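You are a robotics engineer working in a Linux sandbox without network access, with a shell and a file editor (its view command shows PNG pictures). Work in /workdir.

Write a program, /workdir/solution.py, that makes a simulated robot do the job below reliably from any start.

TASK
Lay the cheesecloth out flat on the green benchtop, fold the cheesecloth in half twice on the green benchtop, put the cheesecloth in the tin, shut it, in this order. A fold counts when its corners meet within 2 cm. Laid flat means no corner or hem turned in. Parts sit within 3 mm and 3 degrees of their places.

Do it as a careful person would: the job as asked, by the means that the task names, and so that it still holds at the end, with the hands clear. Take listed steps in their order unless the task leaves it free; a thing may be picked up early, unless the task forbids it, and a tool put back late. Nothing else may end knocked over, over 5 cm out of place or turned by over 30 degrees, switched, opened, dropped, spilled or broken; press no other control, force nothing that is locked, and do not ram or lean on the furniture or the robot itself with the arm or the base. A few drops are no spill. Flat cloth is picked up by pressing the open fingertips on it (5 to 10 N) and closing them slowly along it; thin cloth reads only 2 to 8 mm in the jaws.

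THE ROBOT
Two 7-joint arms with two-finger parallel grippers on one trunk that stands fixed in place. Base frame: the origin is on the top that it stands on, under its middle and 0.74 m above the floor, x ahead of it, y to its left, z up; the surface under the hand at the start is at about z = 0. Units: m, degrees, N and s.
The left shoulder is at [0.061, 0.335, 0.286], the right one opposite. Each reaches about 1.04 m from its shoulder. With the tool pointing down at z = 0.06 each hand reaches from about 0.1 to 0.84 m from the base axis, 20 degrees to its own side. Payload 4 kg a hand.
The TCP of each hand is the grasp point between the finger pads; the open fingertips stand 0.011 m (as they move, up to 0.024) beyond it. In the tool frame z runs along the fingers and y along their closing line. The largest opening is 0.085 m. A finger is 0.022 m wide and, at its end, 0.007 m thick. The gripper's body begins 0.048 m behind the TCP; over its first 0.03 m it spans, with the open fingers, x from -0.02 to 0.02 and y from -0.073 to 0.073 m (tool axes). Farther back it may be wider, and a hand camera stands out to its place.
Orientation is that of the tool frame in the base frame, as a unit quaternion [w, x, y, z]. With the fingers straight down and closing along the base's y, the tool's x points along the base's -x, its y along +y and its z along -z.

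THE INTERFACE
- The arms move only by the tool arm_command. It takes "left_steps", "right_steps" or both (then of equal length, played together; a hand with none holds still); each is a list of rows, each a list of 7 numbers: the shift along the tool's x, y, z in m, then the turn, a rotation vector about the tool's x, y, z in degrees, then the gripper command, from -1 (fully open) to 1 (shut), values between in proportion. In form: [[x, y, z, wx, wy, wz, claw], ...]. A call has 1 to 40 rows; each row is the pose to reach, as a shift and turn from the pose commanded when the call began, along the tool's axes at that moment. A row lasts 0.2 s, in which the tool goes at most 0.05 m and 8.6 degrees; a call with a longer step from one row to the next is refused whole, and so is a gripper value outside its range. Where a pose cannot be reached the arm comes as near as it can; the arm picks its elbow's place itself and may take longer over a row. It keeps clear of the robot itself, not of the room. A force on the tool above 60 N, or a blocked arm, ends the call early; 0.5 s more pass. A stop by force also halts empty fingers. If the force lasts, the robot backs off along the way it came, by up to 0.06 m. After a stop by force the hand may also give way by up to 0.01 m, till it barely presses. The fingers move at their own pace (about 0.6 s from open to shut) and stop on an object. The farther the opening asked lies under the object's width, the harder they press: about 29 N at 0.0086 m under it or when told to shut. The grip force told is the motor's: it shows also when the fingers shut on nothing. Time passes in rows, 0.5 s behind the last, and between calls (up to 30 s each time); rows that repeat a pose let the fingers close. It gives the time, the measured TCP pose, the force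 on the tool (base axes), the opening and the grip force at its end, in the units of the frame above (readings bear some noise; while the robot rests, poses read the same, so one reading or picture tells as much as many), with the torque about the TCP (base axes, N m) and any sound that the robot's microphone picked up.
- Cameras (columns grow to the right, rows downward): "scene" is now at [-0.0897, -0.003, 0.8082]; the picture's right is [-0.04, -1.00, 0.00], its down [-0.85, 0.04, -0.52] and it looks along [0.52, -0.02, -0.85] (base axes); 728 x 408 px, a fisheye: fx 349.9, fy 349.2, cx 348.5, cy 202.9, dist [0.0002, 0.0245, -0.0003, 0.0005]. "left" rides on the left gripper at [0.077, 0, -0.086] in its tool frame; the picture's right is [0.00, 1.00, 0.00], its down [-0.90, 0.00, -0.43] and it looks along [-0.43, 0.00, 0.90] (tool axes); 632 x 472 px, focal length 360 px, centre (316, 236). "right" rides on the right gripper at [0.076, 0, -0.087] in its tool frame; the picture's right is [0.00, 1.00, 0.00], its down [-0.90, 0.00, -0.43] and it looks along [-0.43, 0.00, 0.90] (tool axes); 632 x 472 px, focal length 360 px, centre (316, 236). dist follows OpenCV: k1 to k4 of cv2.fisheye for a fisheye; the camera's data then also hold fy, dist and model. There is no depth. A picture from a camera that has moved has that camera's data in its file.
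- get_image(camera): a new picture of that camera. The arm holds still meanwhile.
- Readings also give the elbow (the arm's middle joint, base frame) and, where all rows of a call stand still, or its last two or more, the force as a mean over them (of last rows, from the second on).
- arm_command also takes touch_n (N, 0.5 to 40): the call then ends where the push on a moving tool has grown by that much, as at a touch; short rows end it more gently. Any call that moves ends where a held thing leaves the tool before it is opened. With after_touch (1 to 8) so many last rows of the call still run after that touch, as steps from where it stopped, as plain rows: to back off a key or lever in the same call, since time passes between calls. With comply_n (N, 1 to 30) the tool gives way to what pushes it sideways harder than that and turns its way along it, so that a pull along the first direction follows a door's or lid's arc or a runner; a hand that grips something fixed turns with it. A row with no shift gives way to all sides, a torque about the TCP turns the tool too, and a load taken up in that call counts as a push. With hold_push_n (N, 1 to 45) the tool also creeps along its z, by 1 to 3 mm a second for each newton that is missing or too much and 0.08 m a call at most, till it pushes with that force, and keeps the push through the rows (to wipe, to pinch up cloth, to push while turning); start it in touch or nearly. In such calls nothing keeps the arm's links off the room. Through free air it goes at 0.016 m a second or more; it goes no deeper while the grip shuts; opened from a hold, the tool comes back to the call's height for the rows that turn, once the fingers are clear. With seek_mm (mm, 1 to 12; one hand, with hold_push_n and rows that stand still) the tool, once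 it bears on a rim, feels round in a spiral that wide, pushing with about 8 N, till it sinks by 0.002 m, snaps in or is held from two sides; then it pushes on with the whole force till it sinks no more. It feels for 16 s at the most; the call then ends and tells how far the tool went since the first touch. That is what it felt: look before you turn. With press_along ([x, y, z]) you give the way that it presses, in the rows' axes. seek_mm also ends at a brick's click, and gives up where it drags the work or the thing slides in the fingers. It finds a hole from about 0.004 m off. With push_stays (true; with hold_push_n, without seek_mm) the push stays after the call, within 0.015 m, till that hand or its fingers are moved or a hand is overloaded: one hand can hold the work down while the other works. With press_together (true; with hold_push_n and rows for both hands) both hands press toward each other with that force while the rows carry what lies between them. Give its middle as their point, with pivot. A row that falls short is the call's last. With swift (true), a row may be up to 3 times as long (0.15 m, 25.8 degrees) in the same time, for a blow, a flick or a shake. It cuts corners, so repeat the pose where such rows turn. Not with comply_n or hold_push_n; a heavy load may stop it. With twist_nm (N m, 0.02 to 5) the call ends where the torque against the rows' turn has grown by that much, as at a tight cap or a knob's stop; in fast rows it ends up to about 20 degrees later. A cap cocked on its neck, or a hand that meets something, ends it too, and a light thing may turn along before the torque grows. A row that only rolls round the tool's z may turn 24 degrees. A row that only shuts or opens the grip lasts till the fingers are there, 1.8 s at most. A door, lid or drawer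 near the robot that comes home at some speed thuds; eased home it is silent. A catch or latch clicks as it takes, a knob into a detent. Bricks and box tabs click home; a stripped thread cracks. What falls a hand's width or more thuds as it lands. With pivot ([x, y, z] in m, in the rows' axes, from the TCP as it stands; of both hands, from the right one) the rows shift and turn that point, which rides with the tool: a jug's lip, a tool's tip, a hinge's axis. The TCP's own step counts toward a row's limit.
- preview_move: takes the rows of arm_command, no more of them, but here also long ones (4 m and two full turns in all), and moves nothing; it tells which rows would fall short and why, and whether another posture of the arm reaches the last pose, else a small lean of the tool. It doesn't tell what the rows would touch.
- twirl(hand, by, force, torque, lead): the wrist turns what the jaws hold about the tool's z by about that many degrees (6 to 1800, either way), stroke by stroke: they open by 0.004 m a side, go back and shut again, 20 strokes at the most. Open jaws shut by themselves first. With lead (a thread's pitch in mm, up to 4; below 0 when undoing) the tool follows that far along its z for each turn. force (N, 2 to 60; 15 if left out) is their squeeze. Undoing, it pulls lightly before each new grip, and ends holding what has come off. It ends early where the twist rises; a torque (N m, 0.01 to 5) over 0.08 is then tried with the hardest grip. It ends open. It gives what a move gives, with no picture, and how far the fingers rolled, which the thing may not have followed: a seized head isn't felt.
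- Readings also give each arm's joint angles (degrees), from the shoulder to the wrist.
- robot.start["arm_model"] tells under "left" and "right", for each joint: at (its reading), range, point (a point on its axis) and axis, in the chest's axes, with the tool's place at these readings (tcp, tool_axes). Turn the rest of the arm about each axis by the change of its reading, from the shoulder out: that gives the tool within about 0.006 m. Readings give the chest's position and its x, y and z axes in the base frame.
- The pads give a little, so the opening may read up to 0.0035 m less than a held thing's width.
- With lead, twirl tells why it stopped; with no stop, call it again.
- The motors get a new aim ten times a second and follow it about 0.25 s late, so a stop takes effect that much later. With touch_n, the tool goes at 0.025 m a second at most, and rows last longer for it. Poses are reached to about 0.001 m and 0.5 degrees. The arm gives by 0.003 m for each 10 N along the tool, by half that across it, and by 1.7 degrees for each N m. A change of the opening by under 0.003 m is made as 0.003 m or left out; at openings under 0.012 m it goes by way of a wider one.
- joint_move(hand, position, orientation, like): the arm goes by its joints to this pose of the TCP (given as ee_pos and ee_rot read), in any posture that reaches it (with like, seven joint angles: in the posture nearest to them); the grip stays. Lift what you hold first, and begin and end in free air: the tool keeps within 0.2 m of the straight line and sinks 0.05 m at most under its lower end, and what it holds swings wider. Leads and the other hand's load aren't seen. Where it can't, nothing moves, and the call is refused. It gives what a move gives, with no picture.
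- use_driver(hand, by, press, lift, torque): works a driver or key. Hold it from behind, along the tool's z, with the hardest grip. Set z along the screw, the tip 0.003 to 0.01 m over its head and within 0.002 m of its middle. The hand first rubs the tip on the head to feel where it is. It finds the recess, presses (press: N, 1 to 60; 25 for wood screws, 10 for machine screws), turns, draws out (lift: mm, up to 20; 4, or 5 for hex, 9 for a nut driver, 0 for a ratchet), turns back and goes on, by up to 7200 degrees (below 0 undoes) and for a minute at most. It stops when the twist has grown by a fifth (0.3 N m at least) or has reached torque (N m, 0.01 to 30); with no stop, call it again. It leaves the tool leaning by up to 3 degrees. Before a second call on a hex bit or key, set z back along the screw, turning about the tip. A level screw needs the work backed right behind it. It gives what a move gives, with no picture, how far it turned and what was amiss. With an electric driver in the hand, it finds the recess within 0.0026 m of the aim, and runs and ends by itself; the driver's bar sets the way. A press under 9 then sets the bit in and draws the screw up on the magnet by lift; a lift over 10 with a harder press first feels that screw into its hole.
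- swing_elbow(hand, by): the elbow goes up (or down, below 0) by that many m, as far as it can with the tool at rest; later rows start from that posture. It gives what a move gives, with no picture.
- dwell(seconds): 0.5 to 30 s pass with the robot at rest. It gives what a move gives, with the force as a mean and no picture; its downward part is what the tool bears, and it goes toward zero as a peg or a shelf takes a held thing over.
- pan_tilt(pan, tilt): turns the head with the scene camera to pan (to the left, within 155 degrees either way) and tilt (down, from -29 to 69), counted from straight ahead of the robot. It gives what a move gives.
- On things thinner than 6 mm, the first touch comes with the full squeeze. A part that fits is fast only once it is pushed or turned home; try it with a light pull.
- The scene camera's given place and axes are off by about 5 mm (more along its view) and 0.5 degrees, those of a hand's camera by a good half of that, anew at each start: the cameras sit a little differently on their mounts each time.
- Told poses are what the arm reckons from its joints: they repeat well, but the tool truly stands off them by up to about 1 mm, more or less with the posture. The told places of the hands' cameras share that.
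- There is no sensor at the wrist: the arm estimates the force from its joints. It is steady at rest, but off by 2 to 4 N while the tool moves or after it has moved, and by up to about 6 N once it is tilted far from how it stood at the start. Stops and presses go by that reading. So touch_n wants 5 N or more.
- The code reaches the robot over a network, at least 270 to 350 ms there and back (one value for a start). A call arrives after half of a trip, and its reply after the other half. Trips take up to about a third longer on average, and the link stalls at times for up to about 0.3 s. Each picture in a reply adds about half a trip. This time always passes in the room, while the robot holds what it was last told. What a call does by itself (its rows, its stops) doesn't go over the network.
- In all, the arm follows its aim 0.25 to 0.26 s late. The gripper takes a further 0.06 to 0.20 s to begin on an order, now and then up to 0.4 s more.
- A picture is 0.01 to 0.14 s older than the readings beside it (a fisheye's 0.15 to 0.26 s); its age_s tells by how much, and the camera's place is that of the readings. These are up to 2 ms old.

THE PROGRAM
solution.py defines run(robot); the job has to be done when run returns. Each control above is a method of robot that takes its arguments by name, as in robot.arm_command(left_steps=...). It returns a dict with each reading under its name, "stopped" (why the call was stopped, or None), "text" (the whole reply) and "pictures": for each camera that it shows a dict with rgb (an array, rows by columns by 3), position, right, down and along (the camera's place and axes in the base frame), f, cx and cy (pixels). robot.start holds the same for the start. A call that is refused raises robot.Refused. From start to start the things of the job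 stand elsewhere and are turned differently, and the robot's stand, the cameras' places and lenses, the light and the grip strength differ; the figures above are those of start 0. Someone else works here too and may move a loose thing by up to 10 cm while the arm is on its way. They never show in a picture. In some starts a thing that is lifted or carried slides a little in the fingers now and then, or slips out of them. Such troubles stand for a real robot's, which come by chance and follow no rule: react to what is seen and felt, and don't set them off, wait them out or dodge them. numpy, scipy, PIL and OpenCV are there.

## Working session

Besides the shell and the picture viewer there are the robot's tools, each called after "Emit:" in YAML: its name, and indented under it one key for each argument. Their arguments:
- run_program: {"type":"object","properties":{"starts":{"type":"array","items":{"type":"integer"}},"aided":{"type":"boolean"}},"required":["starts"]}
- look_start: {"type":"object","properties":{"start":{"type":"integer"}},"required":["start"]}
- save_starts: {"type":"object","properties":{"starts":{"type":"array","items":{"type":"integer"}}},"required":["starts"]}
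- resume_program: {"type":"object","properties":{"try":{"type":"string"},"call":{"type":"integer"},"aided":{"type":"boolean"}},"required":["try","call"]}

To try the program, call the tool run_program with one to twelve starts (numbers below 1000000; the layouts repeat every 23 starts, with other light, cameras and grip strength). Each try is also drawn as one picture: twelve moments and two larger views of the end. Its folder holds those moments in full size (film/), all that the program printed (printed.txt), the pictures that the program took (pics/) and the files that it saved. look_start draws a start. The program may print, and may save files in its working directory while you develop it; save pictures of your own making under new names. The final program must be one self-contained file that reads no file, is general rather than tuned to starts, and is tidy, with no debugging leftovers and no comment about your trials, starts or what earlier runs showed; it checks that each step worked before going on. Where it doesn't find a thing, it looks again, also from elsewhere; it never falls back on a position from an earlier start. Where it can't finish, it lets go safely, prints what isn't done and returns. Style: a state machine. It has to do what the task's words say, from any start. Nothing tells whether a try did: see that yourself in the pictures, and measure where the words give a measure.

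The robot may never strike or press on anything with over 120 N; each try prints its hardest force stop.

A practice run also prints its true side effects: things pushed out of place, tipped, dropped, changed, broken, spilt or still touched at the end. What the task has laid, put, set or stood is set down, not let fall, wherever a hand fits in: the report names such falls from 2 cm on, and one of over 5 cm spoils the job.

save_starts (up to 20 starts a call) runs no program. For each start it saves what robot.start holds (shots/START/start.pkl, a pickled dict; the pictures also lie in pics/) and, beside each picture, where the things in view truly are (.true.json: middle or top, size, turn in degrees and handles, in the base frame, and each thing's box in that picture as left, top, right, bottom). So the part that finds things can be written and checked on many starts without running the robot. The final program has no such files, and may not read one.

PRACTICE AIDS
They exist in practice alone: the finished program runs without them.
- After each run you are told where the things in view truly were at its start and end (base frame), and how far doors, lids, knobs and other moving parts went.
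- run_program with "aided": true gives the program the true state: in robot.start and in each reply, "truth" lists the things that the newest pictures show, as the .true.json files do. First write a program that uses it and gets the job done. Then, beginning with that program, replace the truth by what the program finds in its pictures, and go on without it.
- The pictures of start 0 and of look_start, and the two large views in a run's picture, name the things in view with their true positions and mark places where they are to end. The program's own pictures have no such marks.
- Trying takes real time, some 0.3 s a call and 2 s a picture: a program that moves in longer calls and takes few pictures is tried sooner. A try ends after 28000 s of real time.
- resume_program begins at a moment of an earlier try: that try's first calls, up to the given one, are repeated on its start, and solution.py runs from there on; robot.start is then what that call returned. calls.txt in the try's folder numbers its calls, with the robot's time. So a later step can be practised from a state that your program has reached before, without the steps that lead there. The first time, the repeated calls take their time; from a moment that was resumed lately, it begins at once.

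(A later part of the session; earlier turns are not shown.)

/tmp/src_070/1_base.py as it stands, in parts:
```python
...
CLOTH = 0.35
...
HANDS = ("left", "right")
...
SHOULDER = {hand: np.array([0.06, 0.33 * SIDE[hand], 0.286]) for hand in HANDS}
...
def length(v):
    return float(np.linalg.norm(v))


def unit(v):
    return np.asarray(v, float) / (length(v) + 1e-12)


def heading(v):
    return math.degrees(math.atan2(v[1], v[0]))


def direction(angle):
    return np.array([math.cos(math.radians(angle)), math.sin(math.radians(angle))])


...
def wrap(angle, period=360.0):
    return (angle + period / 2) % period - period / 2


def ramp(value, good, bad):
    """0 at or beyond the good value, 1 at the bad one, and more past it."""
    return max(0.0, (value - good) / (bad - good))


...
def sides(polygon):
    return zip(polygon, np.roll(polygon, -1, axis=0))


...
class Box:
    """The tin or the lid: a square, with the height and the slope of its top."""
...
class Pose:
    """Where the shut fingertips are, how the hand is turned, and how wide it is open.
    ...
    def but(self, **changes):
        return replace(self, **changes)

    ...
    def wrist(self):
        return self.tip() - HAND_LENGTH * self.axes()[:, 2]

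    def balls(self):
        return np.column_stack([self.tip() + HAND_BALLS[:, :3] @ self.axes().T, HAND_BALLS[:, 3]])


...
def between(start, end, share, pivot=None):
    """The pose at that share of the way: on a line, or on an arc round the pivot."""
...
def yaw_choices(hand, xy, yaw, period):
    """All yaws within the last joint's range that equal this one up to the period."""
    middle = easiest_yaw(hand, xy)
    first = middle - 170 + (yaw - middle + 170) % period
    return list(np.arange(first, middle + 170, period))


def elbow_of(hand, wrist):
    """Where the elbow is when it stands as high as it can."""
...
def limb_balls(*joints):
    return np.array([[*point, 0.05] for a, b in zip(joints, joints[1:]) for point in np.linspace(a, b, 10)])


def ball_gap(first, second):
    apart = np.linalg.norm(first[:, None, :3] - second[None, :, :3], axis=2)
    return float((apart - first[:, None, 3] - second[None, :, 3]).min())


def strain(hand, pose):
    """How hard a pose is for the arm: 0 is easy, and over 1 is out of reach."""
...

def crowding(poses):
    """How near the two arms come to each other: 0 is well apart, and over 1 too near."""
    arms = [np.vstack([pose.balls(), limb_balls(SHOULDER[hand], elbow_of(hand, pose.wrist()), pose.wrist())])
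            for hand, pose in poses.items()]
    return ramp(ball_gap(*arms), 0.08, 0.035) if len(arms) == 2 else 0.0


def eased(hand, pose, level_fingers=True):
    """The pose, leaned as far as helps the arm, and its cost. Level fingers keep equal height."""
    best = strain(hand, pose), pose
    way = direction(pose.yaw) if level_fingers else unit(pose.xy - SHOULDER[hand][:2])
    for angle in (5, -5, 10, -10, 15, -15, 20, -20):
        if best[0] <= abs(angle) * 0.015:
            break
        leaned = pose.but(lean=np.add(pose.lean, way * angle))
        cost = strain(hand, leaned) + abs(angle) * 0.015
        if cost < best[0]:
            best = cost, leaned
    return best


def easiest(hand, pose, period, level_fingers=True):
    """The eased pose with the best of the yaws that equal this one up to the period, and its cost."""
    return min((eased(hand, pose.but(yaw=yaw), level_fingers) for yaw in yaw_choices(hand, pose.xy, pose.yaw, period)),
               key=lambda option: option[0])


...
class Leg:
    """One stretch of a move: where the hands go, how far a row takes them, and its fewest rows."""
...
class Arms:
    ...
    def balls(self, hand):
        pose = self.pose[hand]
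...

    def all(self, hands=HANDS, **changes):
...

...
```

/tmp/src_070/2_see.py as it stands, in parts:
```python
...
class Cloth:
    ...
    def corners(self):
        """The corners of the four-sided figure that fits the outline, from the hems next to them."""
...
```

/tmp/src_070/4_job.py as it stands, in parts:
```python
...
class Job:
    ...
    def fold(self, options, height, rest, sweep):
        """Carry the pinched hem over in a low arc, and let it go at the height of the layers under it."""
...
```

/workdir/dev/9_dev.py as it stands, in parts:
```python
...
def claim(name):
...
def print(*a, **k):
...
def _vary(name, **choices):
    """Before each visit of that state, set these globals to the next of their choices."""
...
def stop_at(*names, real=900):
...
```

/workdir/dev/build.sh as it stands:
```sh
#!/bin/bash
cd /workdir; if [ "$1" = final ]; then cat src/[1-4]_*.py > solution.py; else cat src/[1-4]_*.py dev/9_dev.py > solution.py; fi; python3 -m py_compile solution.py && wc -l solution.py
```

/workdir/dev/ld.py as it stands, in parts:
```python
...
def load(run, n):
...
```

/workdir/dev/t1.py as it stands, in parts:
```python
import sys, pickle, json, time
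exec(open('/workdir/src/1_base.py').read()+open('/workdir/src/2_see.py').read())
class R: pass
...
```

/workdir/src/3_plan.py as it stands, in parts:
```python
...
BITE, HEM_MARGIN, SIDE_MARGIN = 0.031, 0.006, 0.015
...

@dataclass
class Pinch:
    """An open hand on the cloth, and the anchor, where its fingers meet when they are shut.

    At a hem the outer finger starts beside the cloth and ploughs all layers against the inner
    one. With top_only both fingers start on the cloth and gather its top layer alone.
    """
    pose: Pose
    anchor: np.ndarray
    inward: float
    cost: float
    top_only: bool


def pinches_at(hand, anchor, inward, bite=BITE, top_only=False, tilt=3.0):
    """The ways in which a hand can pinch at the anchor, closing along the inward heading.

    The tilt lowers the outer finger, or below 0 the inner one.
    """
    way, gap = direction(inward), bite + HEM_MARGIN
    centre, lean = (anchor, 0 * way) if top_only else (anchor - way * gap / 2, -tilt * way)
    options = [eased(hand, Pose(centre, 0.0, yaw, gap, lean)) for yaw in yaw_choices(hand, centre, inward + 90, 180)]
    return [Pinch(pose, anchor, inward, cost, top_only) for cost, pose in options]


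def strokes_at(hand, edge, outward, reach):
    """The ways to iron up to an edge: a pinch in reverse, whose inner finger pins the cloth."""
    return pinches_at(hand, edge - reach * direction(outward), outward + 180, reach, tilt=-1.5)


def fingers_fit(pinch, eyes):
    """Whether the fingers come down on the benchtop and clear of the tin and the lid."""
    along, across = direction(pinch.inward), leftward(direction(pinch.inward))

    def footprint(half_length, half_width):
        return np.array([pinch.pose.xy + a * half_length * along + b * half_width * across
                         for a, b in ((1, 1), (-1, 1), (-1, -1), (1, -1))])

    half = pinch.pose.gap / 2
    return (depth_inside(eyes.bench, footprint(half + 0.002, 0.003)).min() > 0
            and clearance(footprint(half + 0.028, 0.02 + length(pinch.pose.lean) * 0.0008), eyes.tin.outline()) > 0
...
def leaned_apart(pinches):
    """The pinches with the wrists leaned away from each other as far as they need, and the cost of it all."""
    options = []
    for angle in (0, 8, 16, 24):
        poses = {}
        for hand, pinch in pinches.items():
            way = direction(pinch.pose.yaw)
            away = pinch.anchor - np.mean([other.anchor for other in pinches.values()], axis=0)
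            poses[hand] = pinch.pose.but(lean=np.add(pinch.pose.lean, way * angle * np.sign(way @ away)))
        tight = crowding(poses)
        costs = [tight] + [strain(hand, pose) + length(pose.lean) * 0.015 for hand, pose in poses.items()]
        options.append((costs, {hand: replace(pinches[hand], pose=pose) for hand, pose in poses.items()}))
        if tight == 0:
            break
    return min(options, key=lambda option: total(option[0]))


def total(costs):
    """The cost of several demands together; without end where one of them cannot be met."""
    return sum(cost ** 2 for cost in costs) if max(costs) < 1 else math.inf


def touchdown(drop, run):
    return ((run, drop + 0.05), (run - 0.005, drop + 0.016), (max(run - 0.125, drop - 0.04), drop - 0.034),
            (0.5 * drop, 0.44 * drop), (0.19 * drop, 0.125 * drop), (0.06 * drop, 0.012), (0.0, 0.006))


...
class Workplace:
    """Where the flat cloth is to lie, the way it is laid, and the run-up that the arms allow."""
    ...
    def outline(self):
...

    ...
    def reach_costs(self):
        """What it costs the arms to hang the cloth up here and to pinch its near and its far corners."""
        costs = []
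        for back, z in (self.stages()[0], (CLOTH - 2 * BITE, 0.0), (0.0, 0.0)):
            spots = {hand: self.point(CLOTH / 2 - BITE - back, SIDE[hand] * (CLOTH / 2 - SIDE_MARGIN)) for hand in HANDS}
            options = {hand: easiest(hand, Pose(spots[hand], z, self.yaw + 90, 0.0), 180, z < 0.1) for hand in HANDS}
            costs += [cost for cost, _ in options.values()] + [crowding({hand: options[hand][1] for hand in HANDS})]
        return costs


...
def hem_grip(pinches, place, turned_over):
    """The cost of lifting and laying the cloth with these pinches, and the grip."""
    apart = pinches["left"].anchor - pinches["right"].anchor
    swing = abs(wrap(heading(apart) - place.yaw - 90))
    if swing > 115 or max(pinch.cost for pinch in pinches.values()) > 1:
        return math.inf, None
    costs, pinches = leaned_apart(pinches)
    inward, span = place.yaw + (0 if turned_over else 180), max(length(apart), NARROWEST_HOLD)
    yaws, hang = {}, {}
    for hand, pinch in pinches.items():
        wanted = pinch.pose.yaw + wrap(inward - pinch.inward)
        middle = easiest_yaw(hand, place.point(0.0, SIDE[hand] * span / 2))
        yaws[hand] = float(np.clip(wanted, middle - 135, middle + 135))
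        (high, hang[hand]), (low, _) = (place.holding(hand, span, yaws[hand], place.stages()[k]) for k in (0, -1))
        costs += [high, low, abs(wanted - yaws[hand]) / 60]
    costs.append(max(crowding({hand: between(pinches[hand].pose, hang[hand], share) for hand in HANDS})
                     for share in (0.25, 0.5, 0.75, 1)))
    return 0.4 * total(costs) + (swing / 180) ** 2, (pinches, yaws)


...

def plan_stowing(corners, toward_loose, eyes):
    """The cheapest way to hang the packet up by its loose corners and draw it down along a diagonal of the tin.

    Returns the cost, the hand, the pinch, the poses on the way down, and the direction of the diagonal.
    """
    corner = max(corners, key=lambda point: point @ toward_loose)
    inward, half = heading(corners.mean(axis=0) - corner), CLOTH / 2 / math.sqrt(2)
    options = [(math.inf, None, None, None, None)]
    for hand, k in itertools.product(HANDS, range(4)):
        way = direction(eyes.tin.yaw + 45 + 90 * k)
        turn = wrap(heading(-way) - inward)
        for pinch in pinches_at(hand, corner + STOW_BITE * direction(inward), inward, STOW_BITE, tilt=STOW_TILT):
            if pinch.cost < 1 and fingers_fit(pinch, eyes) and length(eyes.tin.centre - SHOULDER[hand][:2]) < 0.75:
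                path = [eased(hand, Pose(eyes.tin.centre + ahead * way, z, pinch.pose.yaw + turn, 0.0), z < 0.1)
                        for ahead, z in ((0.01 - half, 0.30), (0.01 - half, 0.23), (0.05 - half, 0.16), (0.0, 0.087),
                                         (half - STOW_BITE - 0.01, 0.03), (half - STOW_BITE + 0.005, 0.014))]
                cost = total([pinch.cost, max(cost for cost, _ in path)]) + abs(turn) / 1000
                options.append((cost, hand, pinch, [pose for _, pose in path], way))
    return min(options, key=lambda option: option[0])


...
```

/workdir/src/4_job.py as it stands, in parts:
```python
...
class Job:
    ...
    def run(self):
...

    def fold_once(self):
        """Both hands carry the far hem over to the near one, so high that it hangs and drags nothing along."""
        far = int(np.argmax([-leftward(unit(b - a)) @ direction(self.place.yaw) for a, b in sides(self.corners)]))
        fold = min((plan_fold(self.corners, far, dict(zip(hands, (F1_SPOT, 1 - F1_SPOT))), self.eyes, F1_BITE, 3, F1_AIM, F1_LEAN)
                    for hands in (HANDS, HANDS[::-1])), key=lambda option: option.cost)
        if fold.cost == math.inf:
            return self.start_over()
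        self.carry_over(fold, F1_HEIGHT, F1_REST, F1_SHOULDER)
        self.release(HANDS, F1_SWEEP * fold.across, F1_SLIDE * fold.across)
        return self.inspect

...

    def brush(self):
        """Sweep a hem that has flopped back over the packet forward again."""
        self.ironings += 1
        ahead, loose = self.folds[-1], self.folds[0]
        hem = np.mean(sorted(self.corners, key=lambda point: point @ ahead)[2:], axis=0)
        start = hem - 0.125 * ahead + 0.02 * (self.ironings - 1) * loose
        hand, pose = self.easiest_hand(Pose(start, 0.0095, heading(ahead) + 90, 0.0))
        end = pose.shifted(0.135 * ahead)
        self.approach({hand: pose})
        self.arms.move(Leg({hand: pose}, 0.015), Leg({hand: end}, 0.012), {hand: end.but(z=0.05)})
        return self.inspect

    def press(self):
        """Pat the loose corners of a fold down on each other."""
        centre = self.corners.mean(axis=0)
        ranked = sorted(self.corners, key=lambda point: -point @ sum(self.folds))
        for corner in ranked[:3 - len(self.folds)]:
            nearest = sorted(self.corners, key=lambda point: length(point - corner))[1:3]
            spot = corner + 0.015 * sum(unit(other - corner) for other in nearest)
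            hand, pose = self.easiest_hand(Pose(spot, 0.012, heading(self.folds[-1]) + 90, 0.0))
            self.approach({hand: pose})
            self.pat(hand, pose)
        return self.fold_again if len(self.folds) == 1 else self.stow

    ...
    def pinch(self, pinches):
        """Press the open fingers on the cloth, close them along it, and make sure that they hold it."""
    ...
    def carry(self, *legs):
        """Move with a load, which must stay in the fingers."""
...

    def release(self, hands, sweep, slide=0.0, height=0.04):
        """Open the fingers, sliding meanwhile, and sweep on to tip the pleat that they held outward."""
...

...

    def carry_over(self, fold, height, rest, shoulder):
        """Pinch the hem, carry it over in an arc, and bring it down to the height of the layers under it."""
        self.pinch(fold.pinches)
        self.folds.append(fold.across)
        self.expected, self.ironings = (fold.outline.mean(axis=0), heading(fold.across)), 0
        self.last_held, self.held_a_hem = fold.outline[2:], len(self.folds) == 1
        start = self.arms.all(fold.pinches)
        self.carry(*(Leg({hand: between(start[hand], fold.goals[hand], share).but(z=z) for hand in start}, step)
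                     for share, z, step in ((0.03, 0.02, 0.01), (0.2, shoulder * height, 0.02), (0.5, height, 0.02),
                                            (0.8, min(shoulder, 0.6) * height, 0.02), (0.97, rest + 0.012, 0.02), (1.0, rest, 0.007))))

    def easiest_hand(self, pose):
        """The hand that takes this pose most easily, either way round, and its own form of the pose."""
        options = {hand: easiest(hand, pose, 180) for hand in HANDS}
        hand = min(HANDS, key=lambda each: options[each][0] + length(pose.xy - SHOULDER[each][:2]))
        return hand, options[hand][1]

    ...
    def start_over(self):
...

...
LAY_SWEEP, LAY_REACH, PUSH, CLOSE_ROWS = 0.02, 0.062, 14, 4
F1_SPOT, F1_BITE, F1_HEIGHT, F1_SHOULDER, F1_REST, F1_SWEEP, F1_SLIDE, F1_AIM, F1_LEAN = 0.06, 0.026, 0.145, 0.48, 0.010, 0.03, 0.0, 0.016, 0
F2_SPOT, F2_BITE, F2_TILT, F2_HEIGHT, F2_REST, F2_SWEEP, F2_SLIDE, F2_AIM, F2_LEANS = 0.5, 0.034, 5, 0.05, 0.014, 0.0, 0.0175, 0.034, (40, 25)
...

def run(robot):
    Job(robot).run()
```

```bash
cd /workdir; cp -r src /tmp/src_071; python3 - <<'PY'
p='src/1_base.py'; s=open(p).read()
a=s.index('def crowding(poses):'); b=s.index('def eased(hand')
s=s[:a]+'''def arm_balls(hand, pose):
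    return np.vstack([pose.balls(), limb_balls(SHOULDER[hand], elbow_of(hand, pose.wrist()), pose.wrist())])


def crowding(first, second):
    """How near the balls of two arms come to each other: 0 is well apart, and over 1 too near."""
    return ramp(ball_gap(first, second), 0.08, 0.035)


def total(costs):
    """The cost of several demands together; without end where one of them cannot be met."""
    return sum(cost ** 2 for cost in costs) if max(costs) < 1 else math.inf


'''+s[b:]
a=s.index('def easiest(hand, pose')
s=s[:a]+'''def eased_pair(poses):
    """The poses of both hands, leaned with level fingers as far as helps the arms, and the cost of it all."""
    choices = []
    for hand in HANDS:
        leaned = [(angle, poses[hand].but(lean=np.add(poses[hand].lean, direction(poses[hand].yaw) * angle)))
                  for angle in range(-24, 25, 6)]
        rated = [(strain(hand, pose) + abs(angle) * 0.015, pose) for angle, pose in leaned]
        choices.append([(cost, arm_balls(hand, pose), pose) for cost, pose in rated if cost < 1])
    options = [(total([left[0], right[0], crowding(left[1], right[1])]), {"left": left[2], "right": right[2]})
               for left, right in itertools.product(*choices)]
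    return min(options, key=lambda option: option[0], default=(math.inf, poses))


'''+s[a:]
open(p,'w').write(s)

p='src/3_plan.py'; s=open(p).read()
a=s.index('def total(costs):'); b=s.index('def touchdown')
s=s[:a]+s[b:]
s=s.replace("tight = crowding(poses)","tight = crowding(*(arm_balls(*entry) for entry in poses.items()))")
s=s.replace("[crowding({hand: options[hand][1] for hand in HANDS})]","[crowding(*(arm_balls(hand, options[hand][1]) for hand in HANDS))]")
s=s.replace("crowding({hand: between(pinches[hand].pose, hang[hand], share) for hand in HANDS})","crowding(*(arm_balls(hand, between(pinches[hand].pose, hang[hand], share)) for hand in HANDS))")
a=s.index('@dataclass\nclass Fold:'); b=s.index('def plan_stowing')
s=s[:a]+'''@dataclass
class Fold:
    """A way to fold: the pinches, the poses at the top of the arc and at its end, and where the cloth will then lie."""
    cost: float
    pinches: dict
    tops: dict
    goals: dict
    across: np.ndarray
    outline: np.ndarray


def plan_fold(corners, side, eyes, style):
    """The cheapest way for both hands to carry that side of the cloth over to the opposite one."""
    lifted, targets = corners[[side, (side + 1) % 4]], corners[[(side + 3) % 4, (side + 2) % 4]]
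    across = unit(targets.mean(axis=0) - lifted.mean(axis=0))
    anchors, goals = (ends + np.outer((1, -1), unit(ends[1] - ends[0]) * style.margin) + by * across
                      for ends, by in ((lifted, style.bite), (targets, -style.short)))
    best = Fold(math.inf, {}, {}, {}, across, np.vstack([(lifted + targets) / 2, targets[::-1]]))
    for ends in ((0, 1), (1, 0)):
        for pair in itertools.product(*(pinches_at(hand, anchors[end], heading(across), style.bite, tilt=style.tilt, ease=False)
                                        for hand, end in zip(HANDS, ends))):
            pinches, cost, stations = dict(zip(HANDS, pair)), 0.0, []
            arrivals = {hand: Pose(goals[end], style.rest, pinches[hand].pose.yaw, 0.0) for hand, end in zip(HANDS, ends)}
            for poses in ({hand: pinches[hand].pose for hand in HANDS}, arrivals,
                          {hand: pose.but(xy=(pose.xy + pinches[hand].anchor) / 2, z=style.height) for hand, pose in arrivals.items()}):
                if cost < best.cost:
                    more, poses = eased_pair(poses)
                    cost += more
                    stations.append(poses)
            if cost < best.cost:
                pinches = {hand: replace(pinch, pose=stations[0][hand]) for hand, pinch in pinches.items()}
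                if all(fingers_fit(pinch, eyes) for pinch in pinches.values()):
                    best = replace(best, cost=cost, pinches=pinches, goals=stations[1], tops=stations[2])
    return best


def second_fold(corners, first, eyes):
    """The best way to fold the strip that a fold in that direction has left, and its cost with that of stowing."""
    folds = [plan_fold(corners, side, eyes, SECOND) for side, (a, b) in enumerate(sides(corners)) if length(b - a) < 0.75 * CLOTH]
    return min(((fold.cost + min(plan_stowing(fold.outline, first + fold.across, eyes)[0], 9), fold) for fold in folds),
               key=lambda option: option[0])


def first_fold(corners, eyes):
    """The best way to fold the flat cloth, and its cost with that of the steps after it."""
    folds = [plan_fold(corners, side, eyes, FIRST) for side in range(4)]
    return min(((fold.cost + (second_fold(fold.outline, fold.across, eyes)[0] if fold.cost < math.inf else 0), fold) for fold in folds),
               key=lambda option: option[0])


'''+s[b:]
s=s.replace('''def pinches_at(hand, anchor, inward, bite=BITE, top_only=False, tilt=3.0):''','''def pinches_at(hand, anchor, inward, bite=BITE, top_only=False, tilt=3.0, ease=True):''')
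s=s.replace('''    options = [eased(hand, Pose(centre, 0.0, yaw, gap, lean)) for yaw in yaw_choices(hand, centre, inward + 90, 180)]
''','''    poses = [Pose(centre, 0.0, yaw, gap, lean) for yaw in yaw_choices(hand, centre, inward + 90, 180)]
    options = [eased(hand, pose) if ease else (0.0, pose) for pose in poses]
''')
s=s.replace('''@dataclass
class Fold:''','''@dataclass
class Style:
    """How a fold is made: where the fingers pinch, how high they carry the hem, and where they let it go."""
    margin: float
    bite: float
    tilt: float
    height: float
    short: float
    rest: float


FIRST = Style(margin=0.02, bite=0.026, tilt=3.0, height=0.165, short=0.016, rest=0.010)
SECOND = Style(margin=0.017, bite=0.031, tilt=3.0, height=0.165, short=0.02, rest=0.013)


@dataclass
class Fold:''')
open(p,'w').write(s)
PY
cat > dev/t6.py <<'EOF'
import sys, pickle, json, time, glob, os
for f in sorted(glob.glob('/workdir/src/[1-4]_*.py')): exec(compile(open(f).read(),f,'exec'))
class R: pass
cache=pickle.load(open('/tmp/places.pkl','rb'))
def name(f,p): return {0:'toFar',90:'toL',180:'toNear',-180:'toNear',-90:'toR'}[int(round(wrap(heading(f.across)-p.yaw)/90)*90)]
def leans(f): return '' if f.cost==math.inf else ' '.join('%s(y%d l%s)'%(h[0],f.pinches[h].pose.yaw,'/'.join('%d'%length(q.lean) for q in (f.pinches[h].pose,f.tops[h],f.goals[h]))) for h in HANDS)
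for i in map(int,sys.argv[1:]) if sys.argv[1:] else range(23):
    b,ti,li,p=cache[i]; e=R(); e.bench=b; e.tin=Box(**ti); e.lid=Box(**li); p=Workplace(**p); t0=time.time()
    print(i,p.centre.round(2),p.yaw,'tin',e.tin.centre.round(2))
    for side in range(4):
        f=plan_fold(p.outline(),side,e,FIRST); c,g=second_fold(f.outline,f.across,e)
        if f.cost+c<math.inf or sys.argv[1:]: print('    %s %.2f %s | %s %.2f %s stow %.2f'%(name(f,p),f.cost,leans(f),name(g,p),g.cost,leans(g),c-g.cost))
    print('    %.1fs'%(time.time()-t0)) if i==0 else 0
EOF
python3 dev/t6.py
```

```text
0 [ 0.42 -0.08] 0.0 tin [0.35 0.32]
    toR 0.24 l(y-360 l3/18/12) r(y-180 l3/6/6) | toNear 0.80 l(y-90 l6/12/24) r(y-269 l6/0/18) stow 0.06
    toFar 0.17 l(y-270 l6/0/0) r(y-90 l24/0/0) | toL 0.61 l(y-360 l12/24/18) r(y-180 l3/0/0) stow 0.03
    toL 0.22 l(y-360 l18/12/0) r(y-180 l3/6/0) | toNear 0.09 l(y-90 l6/6/6) r(y-270 l6/6/12) stow 0.03
    toNear 0.08 l(y-270 l3/0/0) r(y-270 l3/0/18) | toL 0.55 l(y-360 l6/12/6) r(y-180 l12/6/6) stow 0.03
    1.1s
1 [ 0.43 -0.06] 0.0 tin [0.3  0.34]
    toR 0.22 l(y-180 l3/12/18) r(y-180 l6/6/6) | toNear 0.40 l(y-90 l6/6/24) r(y-270 l6/6/12) stow 0.05
    toFar 0.09 l(y-270 l6/0/0) r(y-90 l18/0/0) | toL 0.69 l(y-360 l18/24/24) r(y-180 l6/0/0) stow 0.02
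    toL 0.20 l(y-360 l12/12/0) r(y-180 l6/0/0) | toFar 0.14 l(y-90 l6/6/6) r(y-270 l12/6/6) stow 0.02
    toNear 0.03 l(y-270 l3/0/0) r(y-270 l3/0/12) | toR 0.48 l(y-360 l6/12/6) r(y-180 l12/12/18) stow 0.05
2 [ 0.3 -0. ] 0.0 tin [0.26 0.54]
3 [0.36 0.06] -45.0 tin [0.62 0.4 ]
    toR 0.37 l(y-225 l3/0/24) r(y-225 l3/0/6) | toFar 2.08 l(y-135 l24/24/24) r(y-135 l3/18/12) stow 0.05
    toFar 0.01 l(y-135 l3/0/0) r(y-135 l6/0/0) | toL 0.61 l(y-225 l18/18/18) r(y-225 l24/24/24) stow 0.03
    toL 0.70 l(y-225 l24/0/0) r(y-225 l6/0/0) | toNear 0.61 l(y-135 l24/24/24) r(y-135 l18/18/18) stow 0.03
    toNear 0.00 l(y-315 l3/0/0) r(y-135 l3/0/0) | toR 2.18 l(y-225 l6/6/6) r(y-224 l24/24/24) stow 9.00
4 [ 0.42 -0.02] 0.0 tin [0.43 0.36]
    toR 0.12 l(y-180 l6/6/12) r(y-180 l6/0/0) | toNear 0.29 l(y-90 l6/6/24) r(y-269 l6/6/6) stow 0.00
    toFar 0.16 l(y-90 l6/0/0) r(y-90 l12/0/0) | toL 0.59 l(y-360 l18/24/24) r(y-179 l3/6/6) stow 0.00
    toL 0.12 l(y-180 l12/6/0) r(y-180 l3/0/6) | toFar 0.38 l(y-90 l6/6/6) r(y-270 l18/6/6) stow 0.00
    toNear 0.01 l(y-270 l3/0/0) r(y-270 l3/0/6) | toR 0.47 l(y-360 l3/12/6) r(y-180 l18/6/18) stow 0.00
5 [ 0.37 -0.06] 0.0 tin [0.34 0.31]
    toR 0.12 l(y-360 l6/6/18) r(y-180 l3/0/0) | toNear 1.32 l(y-90 l6/18/24) r(y-270 l6/0/18) stow 0.07
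    toFar 0.39 l(y-270 l3/0/0) r(y-90 l24/0/0) | toL 0.40 l(y-360 l12/24/18) r(y-180 l3/0/0) stow 0.01
    toL 0.14 l(y-359 l24/0/0) r(y-179 l6/0/0) | toNear 0.40 l(y-90 l6/6/0) r(y-270 l6/6/12) stow 0.10
    toNear 0.36 l(y-90 l3/0/0) r(y-90 l3/0/24) | toL 0.60 l(y-360 l12/12/0) r(y-180 l18/6/12) stow 0.10
6 [ 0.42 -0.1 ] 0.0 tin [0.42 0.29]
    toR 0.32 l(y-360 l3/18/18) r(y-180 l3/12/0) | toNear 1.08 l(y-90 l6/12/24) r(y-270 l6/0/18) stow 0.01
    toFar 0.23 l(y-270 l6/0/0) r(y-90 l24/0/0) | toL 0.63 l(y-360 l12/24/18) r(y-179 l3/0/0) stow 0.01
    toL 0.31 l(y-360 l18/18/0) r(y-180 l3/12/0) | toNear 0.09 l(y-89 l6/6/12) r(y-270 l6/6/6) stow 0.01
    toNear 0.16 l(y-270 l3/0/12) r(y-90 l3/0/24) | toR 0.60 l(y-360 l6/18/6) r(y-180 l6/0/12) stow 0.01
7 [ 0.34 -0.04] 0.0 tin [0.31 0.31]
    toR 0.17 l(y-180 l12/0/18) r(y-180 l3/0/0) | toNear 1.87 l(y-90 l6/18/24) r(y-270 l6/0/18) stow 0.21
    toFar 1.35 l(y-270 l6/0/0) r(y-90 l18/0/0) | toL 0.27 l(y-360 l6/18/12) r(y-180 l6/6/6) stow 0.02
    toL 0.17 l(y-180 l24/0/12) r(y-180 l6/0/0) | toNear 1.15 l(y-90 l6/6/6) r(y-270 l6/6/12) stow 0.04
    toNear 0.71 l(y-270 l3/0/6) r(y-90 l3/0/18) | toL 0.83 l(y-360 l18/0/6) r(y-180 l24/18/18) stow 0.04
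8 [0.34 0.06] -45.0 tin [0.65 0.32]
    toFar 0.04 l(y-315 l6/0/0) r(y-135 l6/0/0) | toL 0.61 l(y-225 l18/18/18) r(y-225 l24/24/24) stow 0.02
9 [ 0.4  -0.06] 0.0 tin [0.42 0.33]
    toR 0.16 l(y-360 l3/6/12) r(y-180 l3/6/6) | toNear 0.89 l(y-90 l6/12/24) r(y-269 l6/0/18) stow 0.03
    toFar 0.32 l(y-270 l3/0/0) r(y-270 l18/0/0) | toL 0.43 l(y-360 l12/24/18) r(y-180 l3/6/0) stow 0.03
    toL 0.14 l(y-360 l18/6/0) r(y-180 l3/6/0) | toNear 0.16 l(y-90 l6/6/6) r(y-270 l6/6/12) stow 0.14
    toNear 0.09 l(y-270 l3/0/6) r(y-90 l3/0/18) | toR 0.55 l(y-360 l3/12/6) r(y-180 l12/6/12) stow 0.03
10 [0.36 0.04] -45.0 tin [0.65 0.41]
    toR 0.35 l(y-225 l3/0/24) r(y-225 l3/0/6) | toFar 2.05 l(y-135 l24/24/24) r(y-135 l3/12/12) stow 0.05
    toFar 0.03 l(y-135 l3/0/0) r(y-135 l12/0/0) | toL 0.61 l(y-225 l18/18/18) r(y-225 l24/24/24) stow 0.04
    toL 0.62 l(y-225 l24/0/0) r(y-225 l6/0/0) | toNear 0.61 l(y-135 l24/24/24) r(y-135 l18/18/18) stow 0.04
    toNear 0.03 l(y-134 l3/0/0) r(y-134 l3/0/5) | toR 2.35 l(y-225 l6/6/0) r(y-224 l24/24/24) stow 9.00
11 [0.42 0.02] 0.0 tin [0.39 0.43]
    toR 0.12 l(y-180 l3/0/6) r(y-180 l12/6/0) | toNear 0.16 l(y-90 l6/6/24) r(y-270 l6/6/0) stow 0.01
    toFar 0.16 l(y-270 l12/0/0) r(y-270 l6/0/0) | toL 0.76 l(y-180 l6/6/0) r(y0 l24/24/18) stow 0.01
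    toL 0.12 l(y-180 l6/0/0) r(y-180 l6/6/12) | toFar 0.56 l(y-90 l12/6/6) r(y-270 l24/6/6) stow 0.01
    toNear 0.01 l(y-270 l3/0/6) r(y-270 l3/0/0) | toR 0.39 l(y-180 l6/6/18) r(y0 l3/12/0) stow 0.01
12 [ 0.4  -0.04] 0.0 tin [0.29 0.37]
    toR 0.13 l(y-180 l6/6/12) r(y-180 l6/0/6) | toNear 0.52 l(y-90 l6/6/24) r(y-270 l6/6/12) stow 0.05
    toFar 0.15 l(y-90 l3/0/0) r(y-90 l18/0/0) | toL 0.43 l(y-360 l18/24/24) r(y-180 l6/6/0) stow 0.03
    toL 0.13 l(y-360 l18/0/0) r(y-180 l3/0/0) | toFar 0.39 l(y-90 l3/6/6) r(y-270 l12/6/6) stow 0.03
    toNear 0.06 l(y-90 l3/0/0) r(y-90 l3/0/12) | toR 0.53 l(y-360 l3/12/12) r(y-180 l12/6/24) stow 0.05
13 [0.42 0.1 ] 0.0 tin [ 0.35 -0.27]
    toR 0.31 l(y-180 l3/12/0) r(y-180 l18/18/0) | toNear 0.09 l(y-90 l6/6/6) r(y-270 l6/6/12) stow 0.03
    toFar 0.23 l(y-270 l24/0/0) r(y-90 l6/0/0) | toR 0.63 l(y-180 l3/0/0) r(y0 l12/24/18) stow 0.01
    toL 0.32 l(y-180 l3/12/0) r(y-180 l3/18/18) | toNear 1.08 l(y-90 l6/0/18) r(y-270 l6/12/24) stow 0.01
    toNear 0.16 l(y-270 l3/0/24) r(y-90 l3/0/12) | toL 0.60 l(y-179 l6/0/12) r(y0 l6/18/6) stow 0.01
14 [ 0.43 -0.06] 0.0 tin [0.33 0.34]
    toR 0.22 l(y-180 l3/12/18) r(y-180 l6/6/6) | toNear 0.40 l(y-90 l6/6/24) r(y-270 l6/6/12) stow 0.07
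    toFar 0.09 l(y-270 l6/0/0) r(y-90 l18/0/0) | toL 0.69 l(y-360 l18/24/24) r(y-180 l6/0/0) stow 0.04
    toL 0.20 l(y-360 l12/12/0) r(y-180 l6/0/0) | toNear 0.07 l(y-89 l6/6/0) r(y-270 l6/6/12) stow 0.06
    toNear 0.03 l(y-270 l3/0/0) r(y-270 l3/0/12) | toR 0.48 l(y-360 l6/12/6) r(y-180 l12/12/18) stow 0.07
15 [ 0.42 -0.06] 0.0 tin [0.39 0.36]
    toR 0.19 l(y-360 l3/12/12) r(y-180 l3/0/6) | toNear 0.49 l(y-90 l6/6/24) r(y-270 l6/6/12) stow 0.03
    toFar 0.15 l(y-90 l3/0/0) r(y-90 l18/0/0) | toL 0.54 l(y-359 l18/24/24) r(y-180 l6/6/0) stow 0.03
    toL 0.18 l(y-360 l18/6/0) r(y-180 l3/6/0) | toNear 0.11 l(y-90 l6/6/6) r(y-270 l6/6/12) stow 0.08
    toNear 0.06 l(y-270 l3/0/0) r(y-270 l3/0/12) | toR 0.54 l(y-360 l3/12/12) r(y-180 l18/6/24) stow 0.03
16 [ 0.4  -0.04] 0.0 tin [0.44 0.36]
    toR 0.13 l(y-180 l6/6/12) r(y-180 l6/0/6) | toNear 0.52 l(y-90 l6/6/24) r(y-270 l6/6/12) stow 0.01
    toFar 0.15 l(y-90 l3/0/0) r(y-90 l18/0/0) | toL 0.43 l(y-360 l18/24/24) r(y-180 l6/6/0) stow 0.01
    toL 0.13 l(y-360 l18/0/0) r(y-180 l3/0/0) | toFar 0.39 l(y-90 l3/6/6) r(y-270 l12/6/6) stow 0.01
    toNear 0.06 l(y-90 l3/0/0) r(y-90 l3/0/12) | toR 0.53 l(y-360 l3/12/12) r(y-180 l12/6/24) stow 0.01
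17 [ 0.43 -0.08] 0.0 tin [0.37 0.32]
    toR 0.30 l(y-360 l3/18/12) r(y-180 l3/6/6) | toNear 0.51 l(y-90 l6/12/24) r(y-270 l6/0/12) stow 0.02
    toFar 0.10 l(y-270 l6/0/0) r(y-90 l18/0/0) | toL 0.71 l(y-360 l18/24/24) r(y-180 l6/0/0) stow 0.02
    toL 0.25 l(y-360 l12/18/0) r(y-180 l6/0/0) | toNear 0.07 l(y-90 l6/6/6) r(y-270 l6/6/6) stow 0.02
    toNear 0.07 l(y-270 l3/0/0) r(y-270 l3/0/18) | toL 0.58 l(y-360 l6/12/6) r(y-180 l12/12/6) stow 0.02
18 [ 0.4  -0.04] 0.0 tin [0.37 0.34]
    toR 0.13 l(y-180 l6/6/12) r(y-180 l6/0/6) | toNear 0.52 l(y-90 l6/6/24) r(y-270 l6/6/12) stow 0.01
    toFar 0.15 l(y-90 l3/0/0) r(y-90 l18/0/0) | toL 0.43 l(y-360 l18/24/24) r(y-180 l6/6/0) stow 0.01
    toL 0.13 l(y-360 l18/0/0) r(y-180 l3/0/0) | toNear 0.18 l(y-90 l6/6/0) r(y-270 l6/6/18) stow 0.13
    toNear 0.06 l(y-90 l3/0/0) r(y-90 l3/0/12) | toR 0.53 l(y-360 l3/12/12) r(y-180 l12/6/24) stow 0.01
19 [ 0.4  -0.02] 0.0 tin [0.47 0.39]
    toR 0.08 l(y-180 l6/0/12) r(y-180 l6/0/0) | toNear 0.45 l(y-90 l6/6/24) r(y-269 l6/6/6) stow 0.01
    toFar 0.22 l(y-90 l6/0/0) r(y-90 l12/0/0) | toL 0.47 l(y-359 l18/24/24) r(y-180 l6/6/0) stow 0.01
    toL 0.10 l(y-180 l12/0/6) r(y-180 l6/0/6) | toFar 0.53 l(y-90 l6/6/6) r(y-270 l18/6/6) stow 0.01
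    toNear 0.05 l(y-90 l3/0/0) r(y-89 l3/0/12) | toR 0.49 l(y-360 l6/12/6) r(y-180 l24/6/18) stow 0.01
20 [ 0.42 -0.06] 0.0 tin [0.36 0.32]
    toR 0.19 l(y-360 l3/12/12) r(y-180 l3/0/6) | toNear 0.49 l(y-90 l6/6/24) r(y-270 l6/6/12) stow 0.00
    toFar 0.15 l(y-90 l3/0/0) r(y-90 l18/0/0) | toL 0.54 l(y-359 l18/24/24) r(y-180 l6/6/0) stow 0.00
    toL 0.18 l(y-360 l18/6/0) r(y-180 l3/6/0) | toNear 0.11 l(y-90 l6/6/6) r(y-270 l6/6/12) stow 0.06
    toNear 0.06 l(y-270 l3/0/0) r(y-270 l3/0/12) | toR 0.54 l(y-360 l3/12/12) r(y-180 l18/6/24) stow 0.00
21 [ 0.4  -0.06] 0.0 tin [0.37 0.35]
    toR 0.16 l(y-360 l3/6/12) r(y-180 l3/6/6) | toNear 0.89 l(y-90 l6/12/24) r(y-269 l6/0/18) stow 0.04
    toFar 0.32 l(y-270 l3/0/0) r(y-270 l18/0/0) | toL 0.43 l(y-360 l12/24/18) r(y-180 l3/6/0) stow 0.04
    toL 0.14 l(y-360 l18/6/0) r(y-180 l3/6/0) | toNear 0.16 l(y-90 l6/6/6) r(y-270 l6/6/12) stow 0.17
    toNear 0.09 l(y-270 l3/0/6) r(y-90 l3/0/18) | toR 0.55 l(y-360 l3/12/6) r(y-180 l12/6/12) stow 0.04
22 [ 0.42 -0.06] 0.0 tin [0.4  0.31]
    toR 0.19 l(y-360 l3/12/12) r(y-180 l3/0/6) | toNear 0.49 l(y-90 l6/6/24) r(y-270 l6/6/12) stow 0.00
    toFar 0.15 l(y-90 l3/0/0) r(y-90 l18/0/0) | toL 0.54 l(y-359 l18/24/24) r(y-180 l6/6/0) stow 0.00
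    toL 0.18 l(y-360 l18/6/0) r(y-180 l3/6/0) | toNear 0.11 l(y-90 l6/6/6) r(y-270 l6/6/12) stow 0.05
    toNear 0.06 l(y-270 l3/0/0) r(y-270 l3/0/12) | toR 0.54 l(y-360 l3/12/12) r(y-180 l18/6/24) stow 0.00
```

```bash
cd /workdir; python3 - <<'PY'
p='src/4_job.py'; s=open(p).read()
a=s.index('    def fold_once(self):'); b=s.index('    def brush(self):')
s=s[:a]+'''    def fold_once(self):
        return self.fold(first_fold(self.corners, self.eyes)[1], FIRST)

    def fold_again(self):
        return self.fold(second_fold(self.corners, self.folds[0], self.eyes)[1], SECOND)

'''+s[b:]
a=s.index('    def carry_over(self'); b=s.index('    def easiest_hand(')
s=s[:a]+'''    def fold(self, fold, style):
        """Pinch two corners and carry them over, so high that the cloth hangs and drags nothing along."""
        if fold.cost == math.inf:
            return self.start_over()
        self.pinch(fold.pinches)
        self.folds.append(fold.across)
        self.expected, self.ironings = (fold.outline.mean(axis=0), heading(fold.across)), 0
        self.last_held, self.held_a_hem = fold.outline[2:], len(self.folds) == 1
        starts = self.arms.all()
        self.carry(*(Leg({hand: between(starts[hand], fold.tops[hand], share).but(z=z) for hand in HANDS}, step)
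                     for share, z, step in ((0.06, 0.02, 0.01), (0.4, 0.48 * style.height, 0.02), (1.0, style.height, 0.02))),
                   *(Leg({hand: between(fold.tops[hand], goal, share).but(z=z + 0.0002 * length(goal.lean)) for hand, goal in fold.goals.items()}, step)
                     for share, z, step in ((0.6, 0.48 * style.height, 0.02), (0.94, style.rest + 0.012, 0.02), (1.0, style.rest, 0.007))))
        self.release(HANDS, F_SWEEP * fold.across, F_SLIDE * fold.across)
        return self.inspect

'''+s[b:]
a=s.index('F1_SPOT, F1_BITE, F1_HEIGHT'); b=s.index('def run(robot)')
s=s[:a]+'''F_SWEEP, F_SLIDE = 0.0, 0.0175
STOW_BITE, STOW_SWEEP, STOW_TILT, STOW_PAT = 0.05, 0.0, 3, 0.025


'''+s[b:]
s=s.replace("        centre = self.corners.mean(axis=0)\n        ranked","        ranked")
open(p,'w').write(s)
PY
cat > dev/variant.py <<'EOF'
_k = claim("b72")
_vary("fold_again", A=[dict(F_SWEEP=0.025, F_SLIDE=0.0), dict(F_SWEEP=0.0, F_SLIDE=0.0175)])
_vary("stow", A=[dict(STOW_BITE=0.05, STOW_TILT=3, STOW_SWEEP=0.02)] * 2 + [dict(STOW_BITE=0.05, STOW_TILT=6, STOW_SWEEP=0.02)] * 2)
stop_at("bring_lid", "unfold", "take_out", "brush", real=750)
EOF
dev/build.sh
```

```text
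1861 solution.py
```

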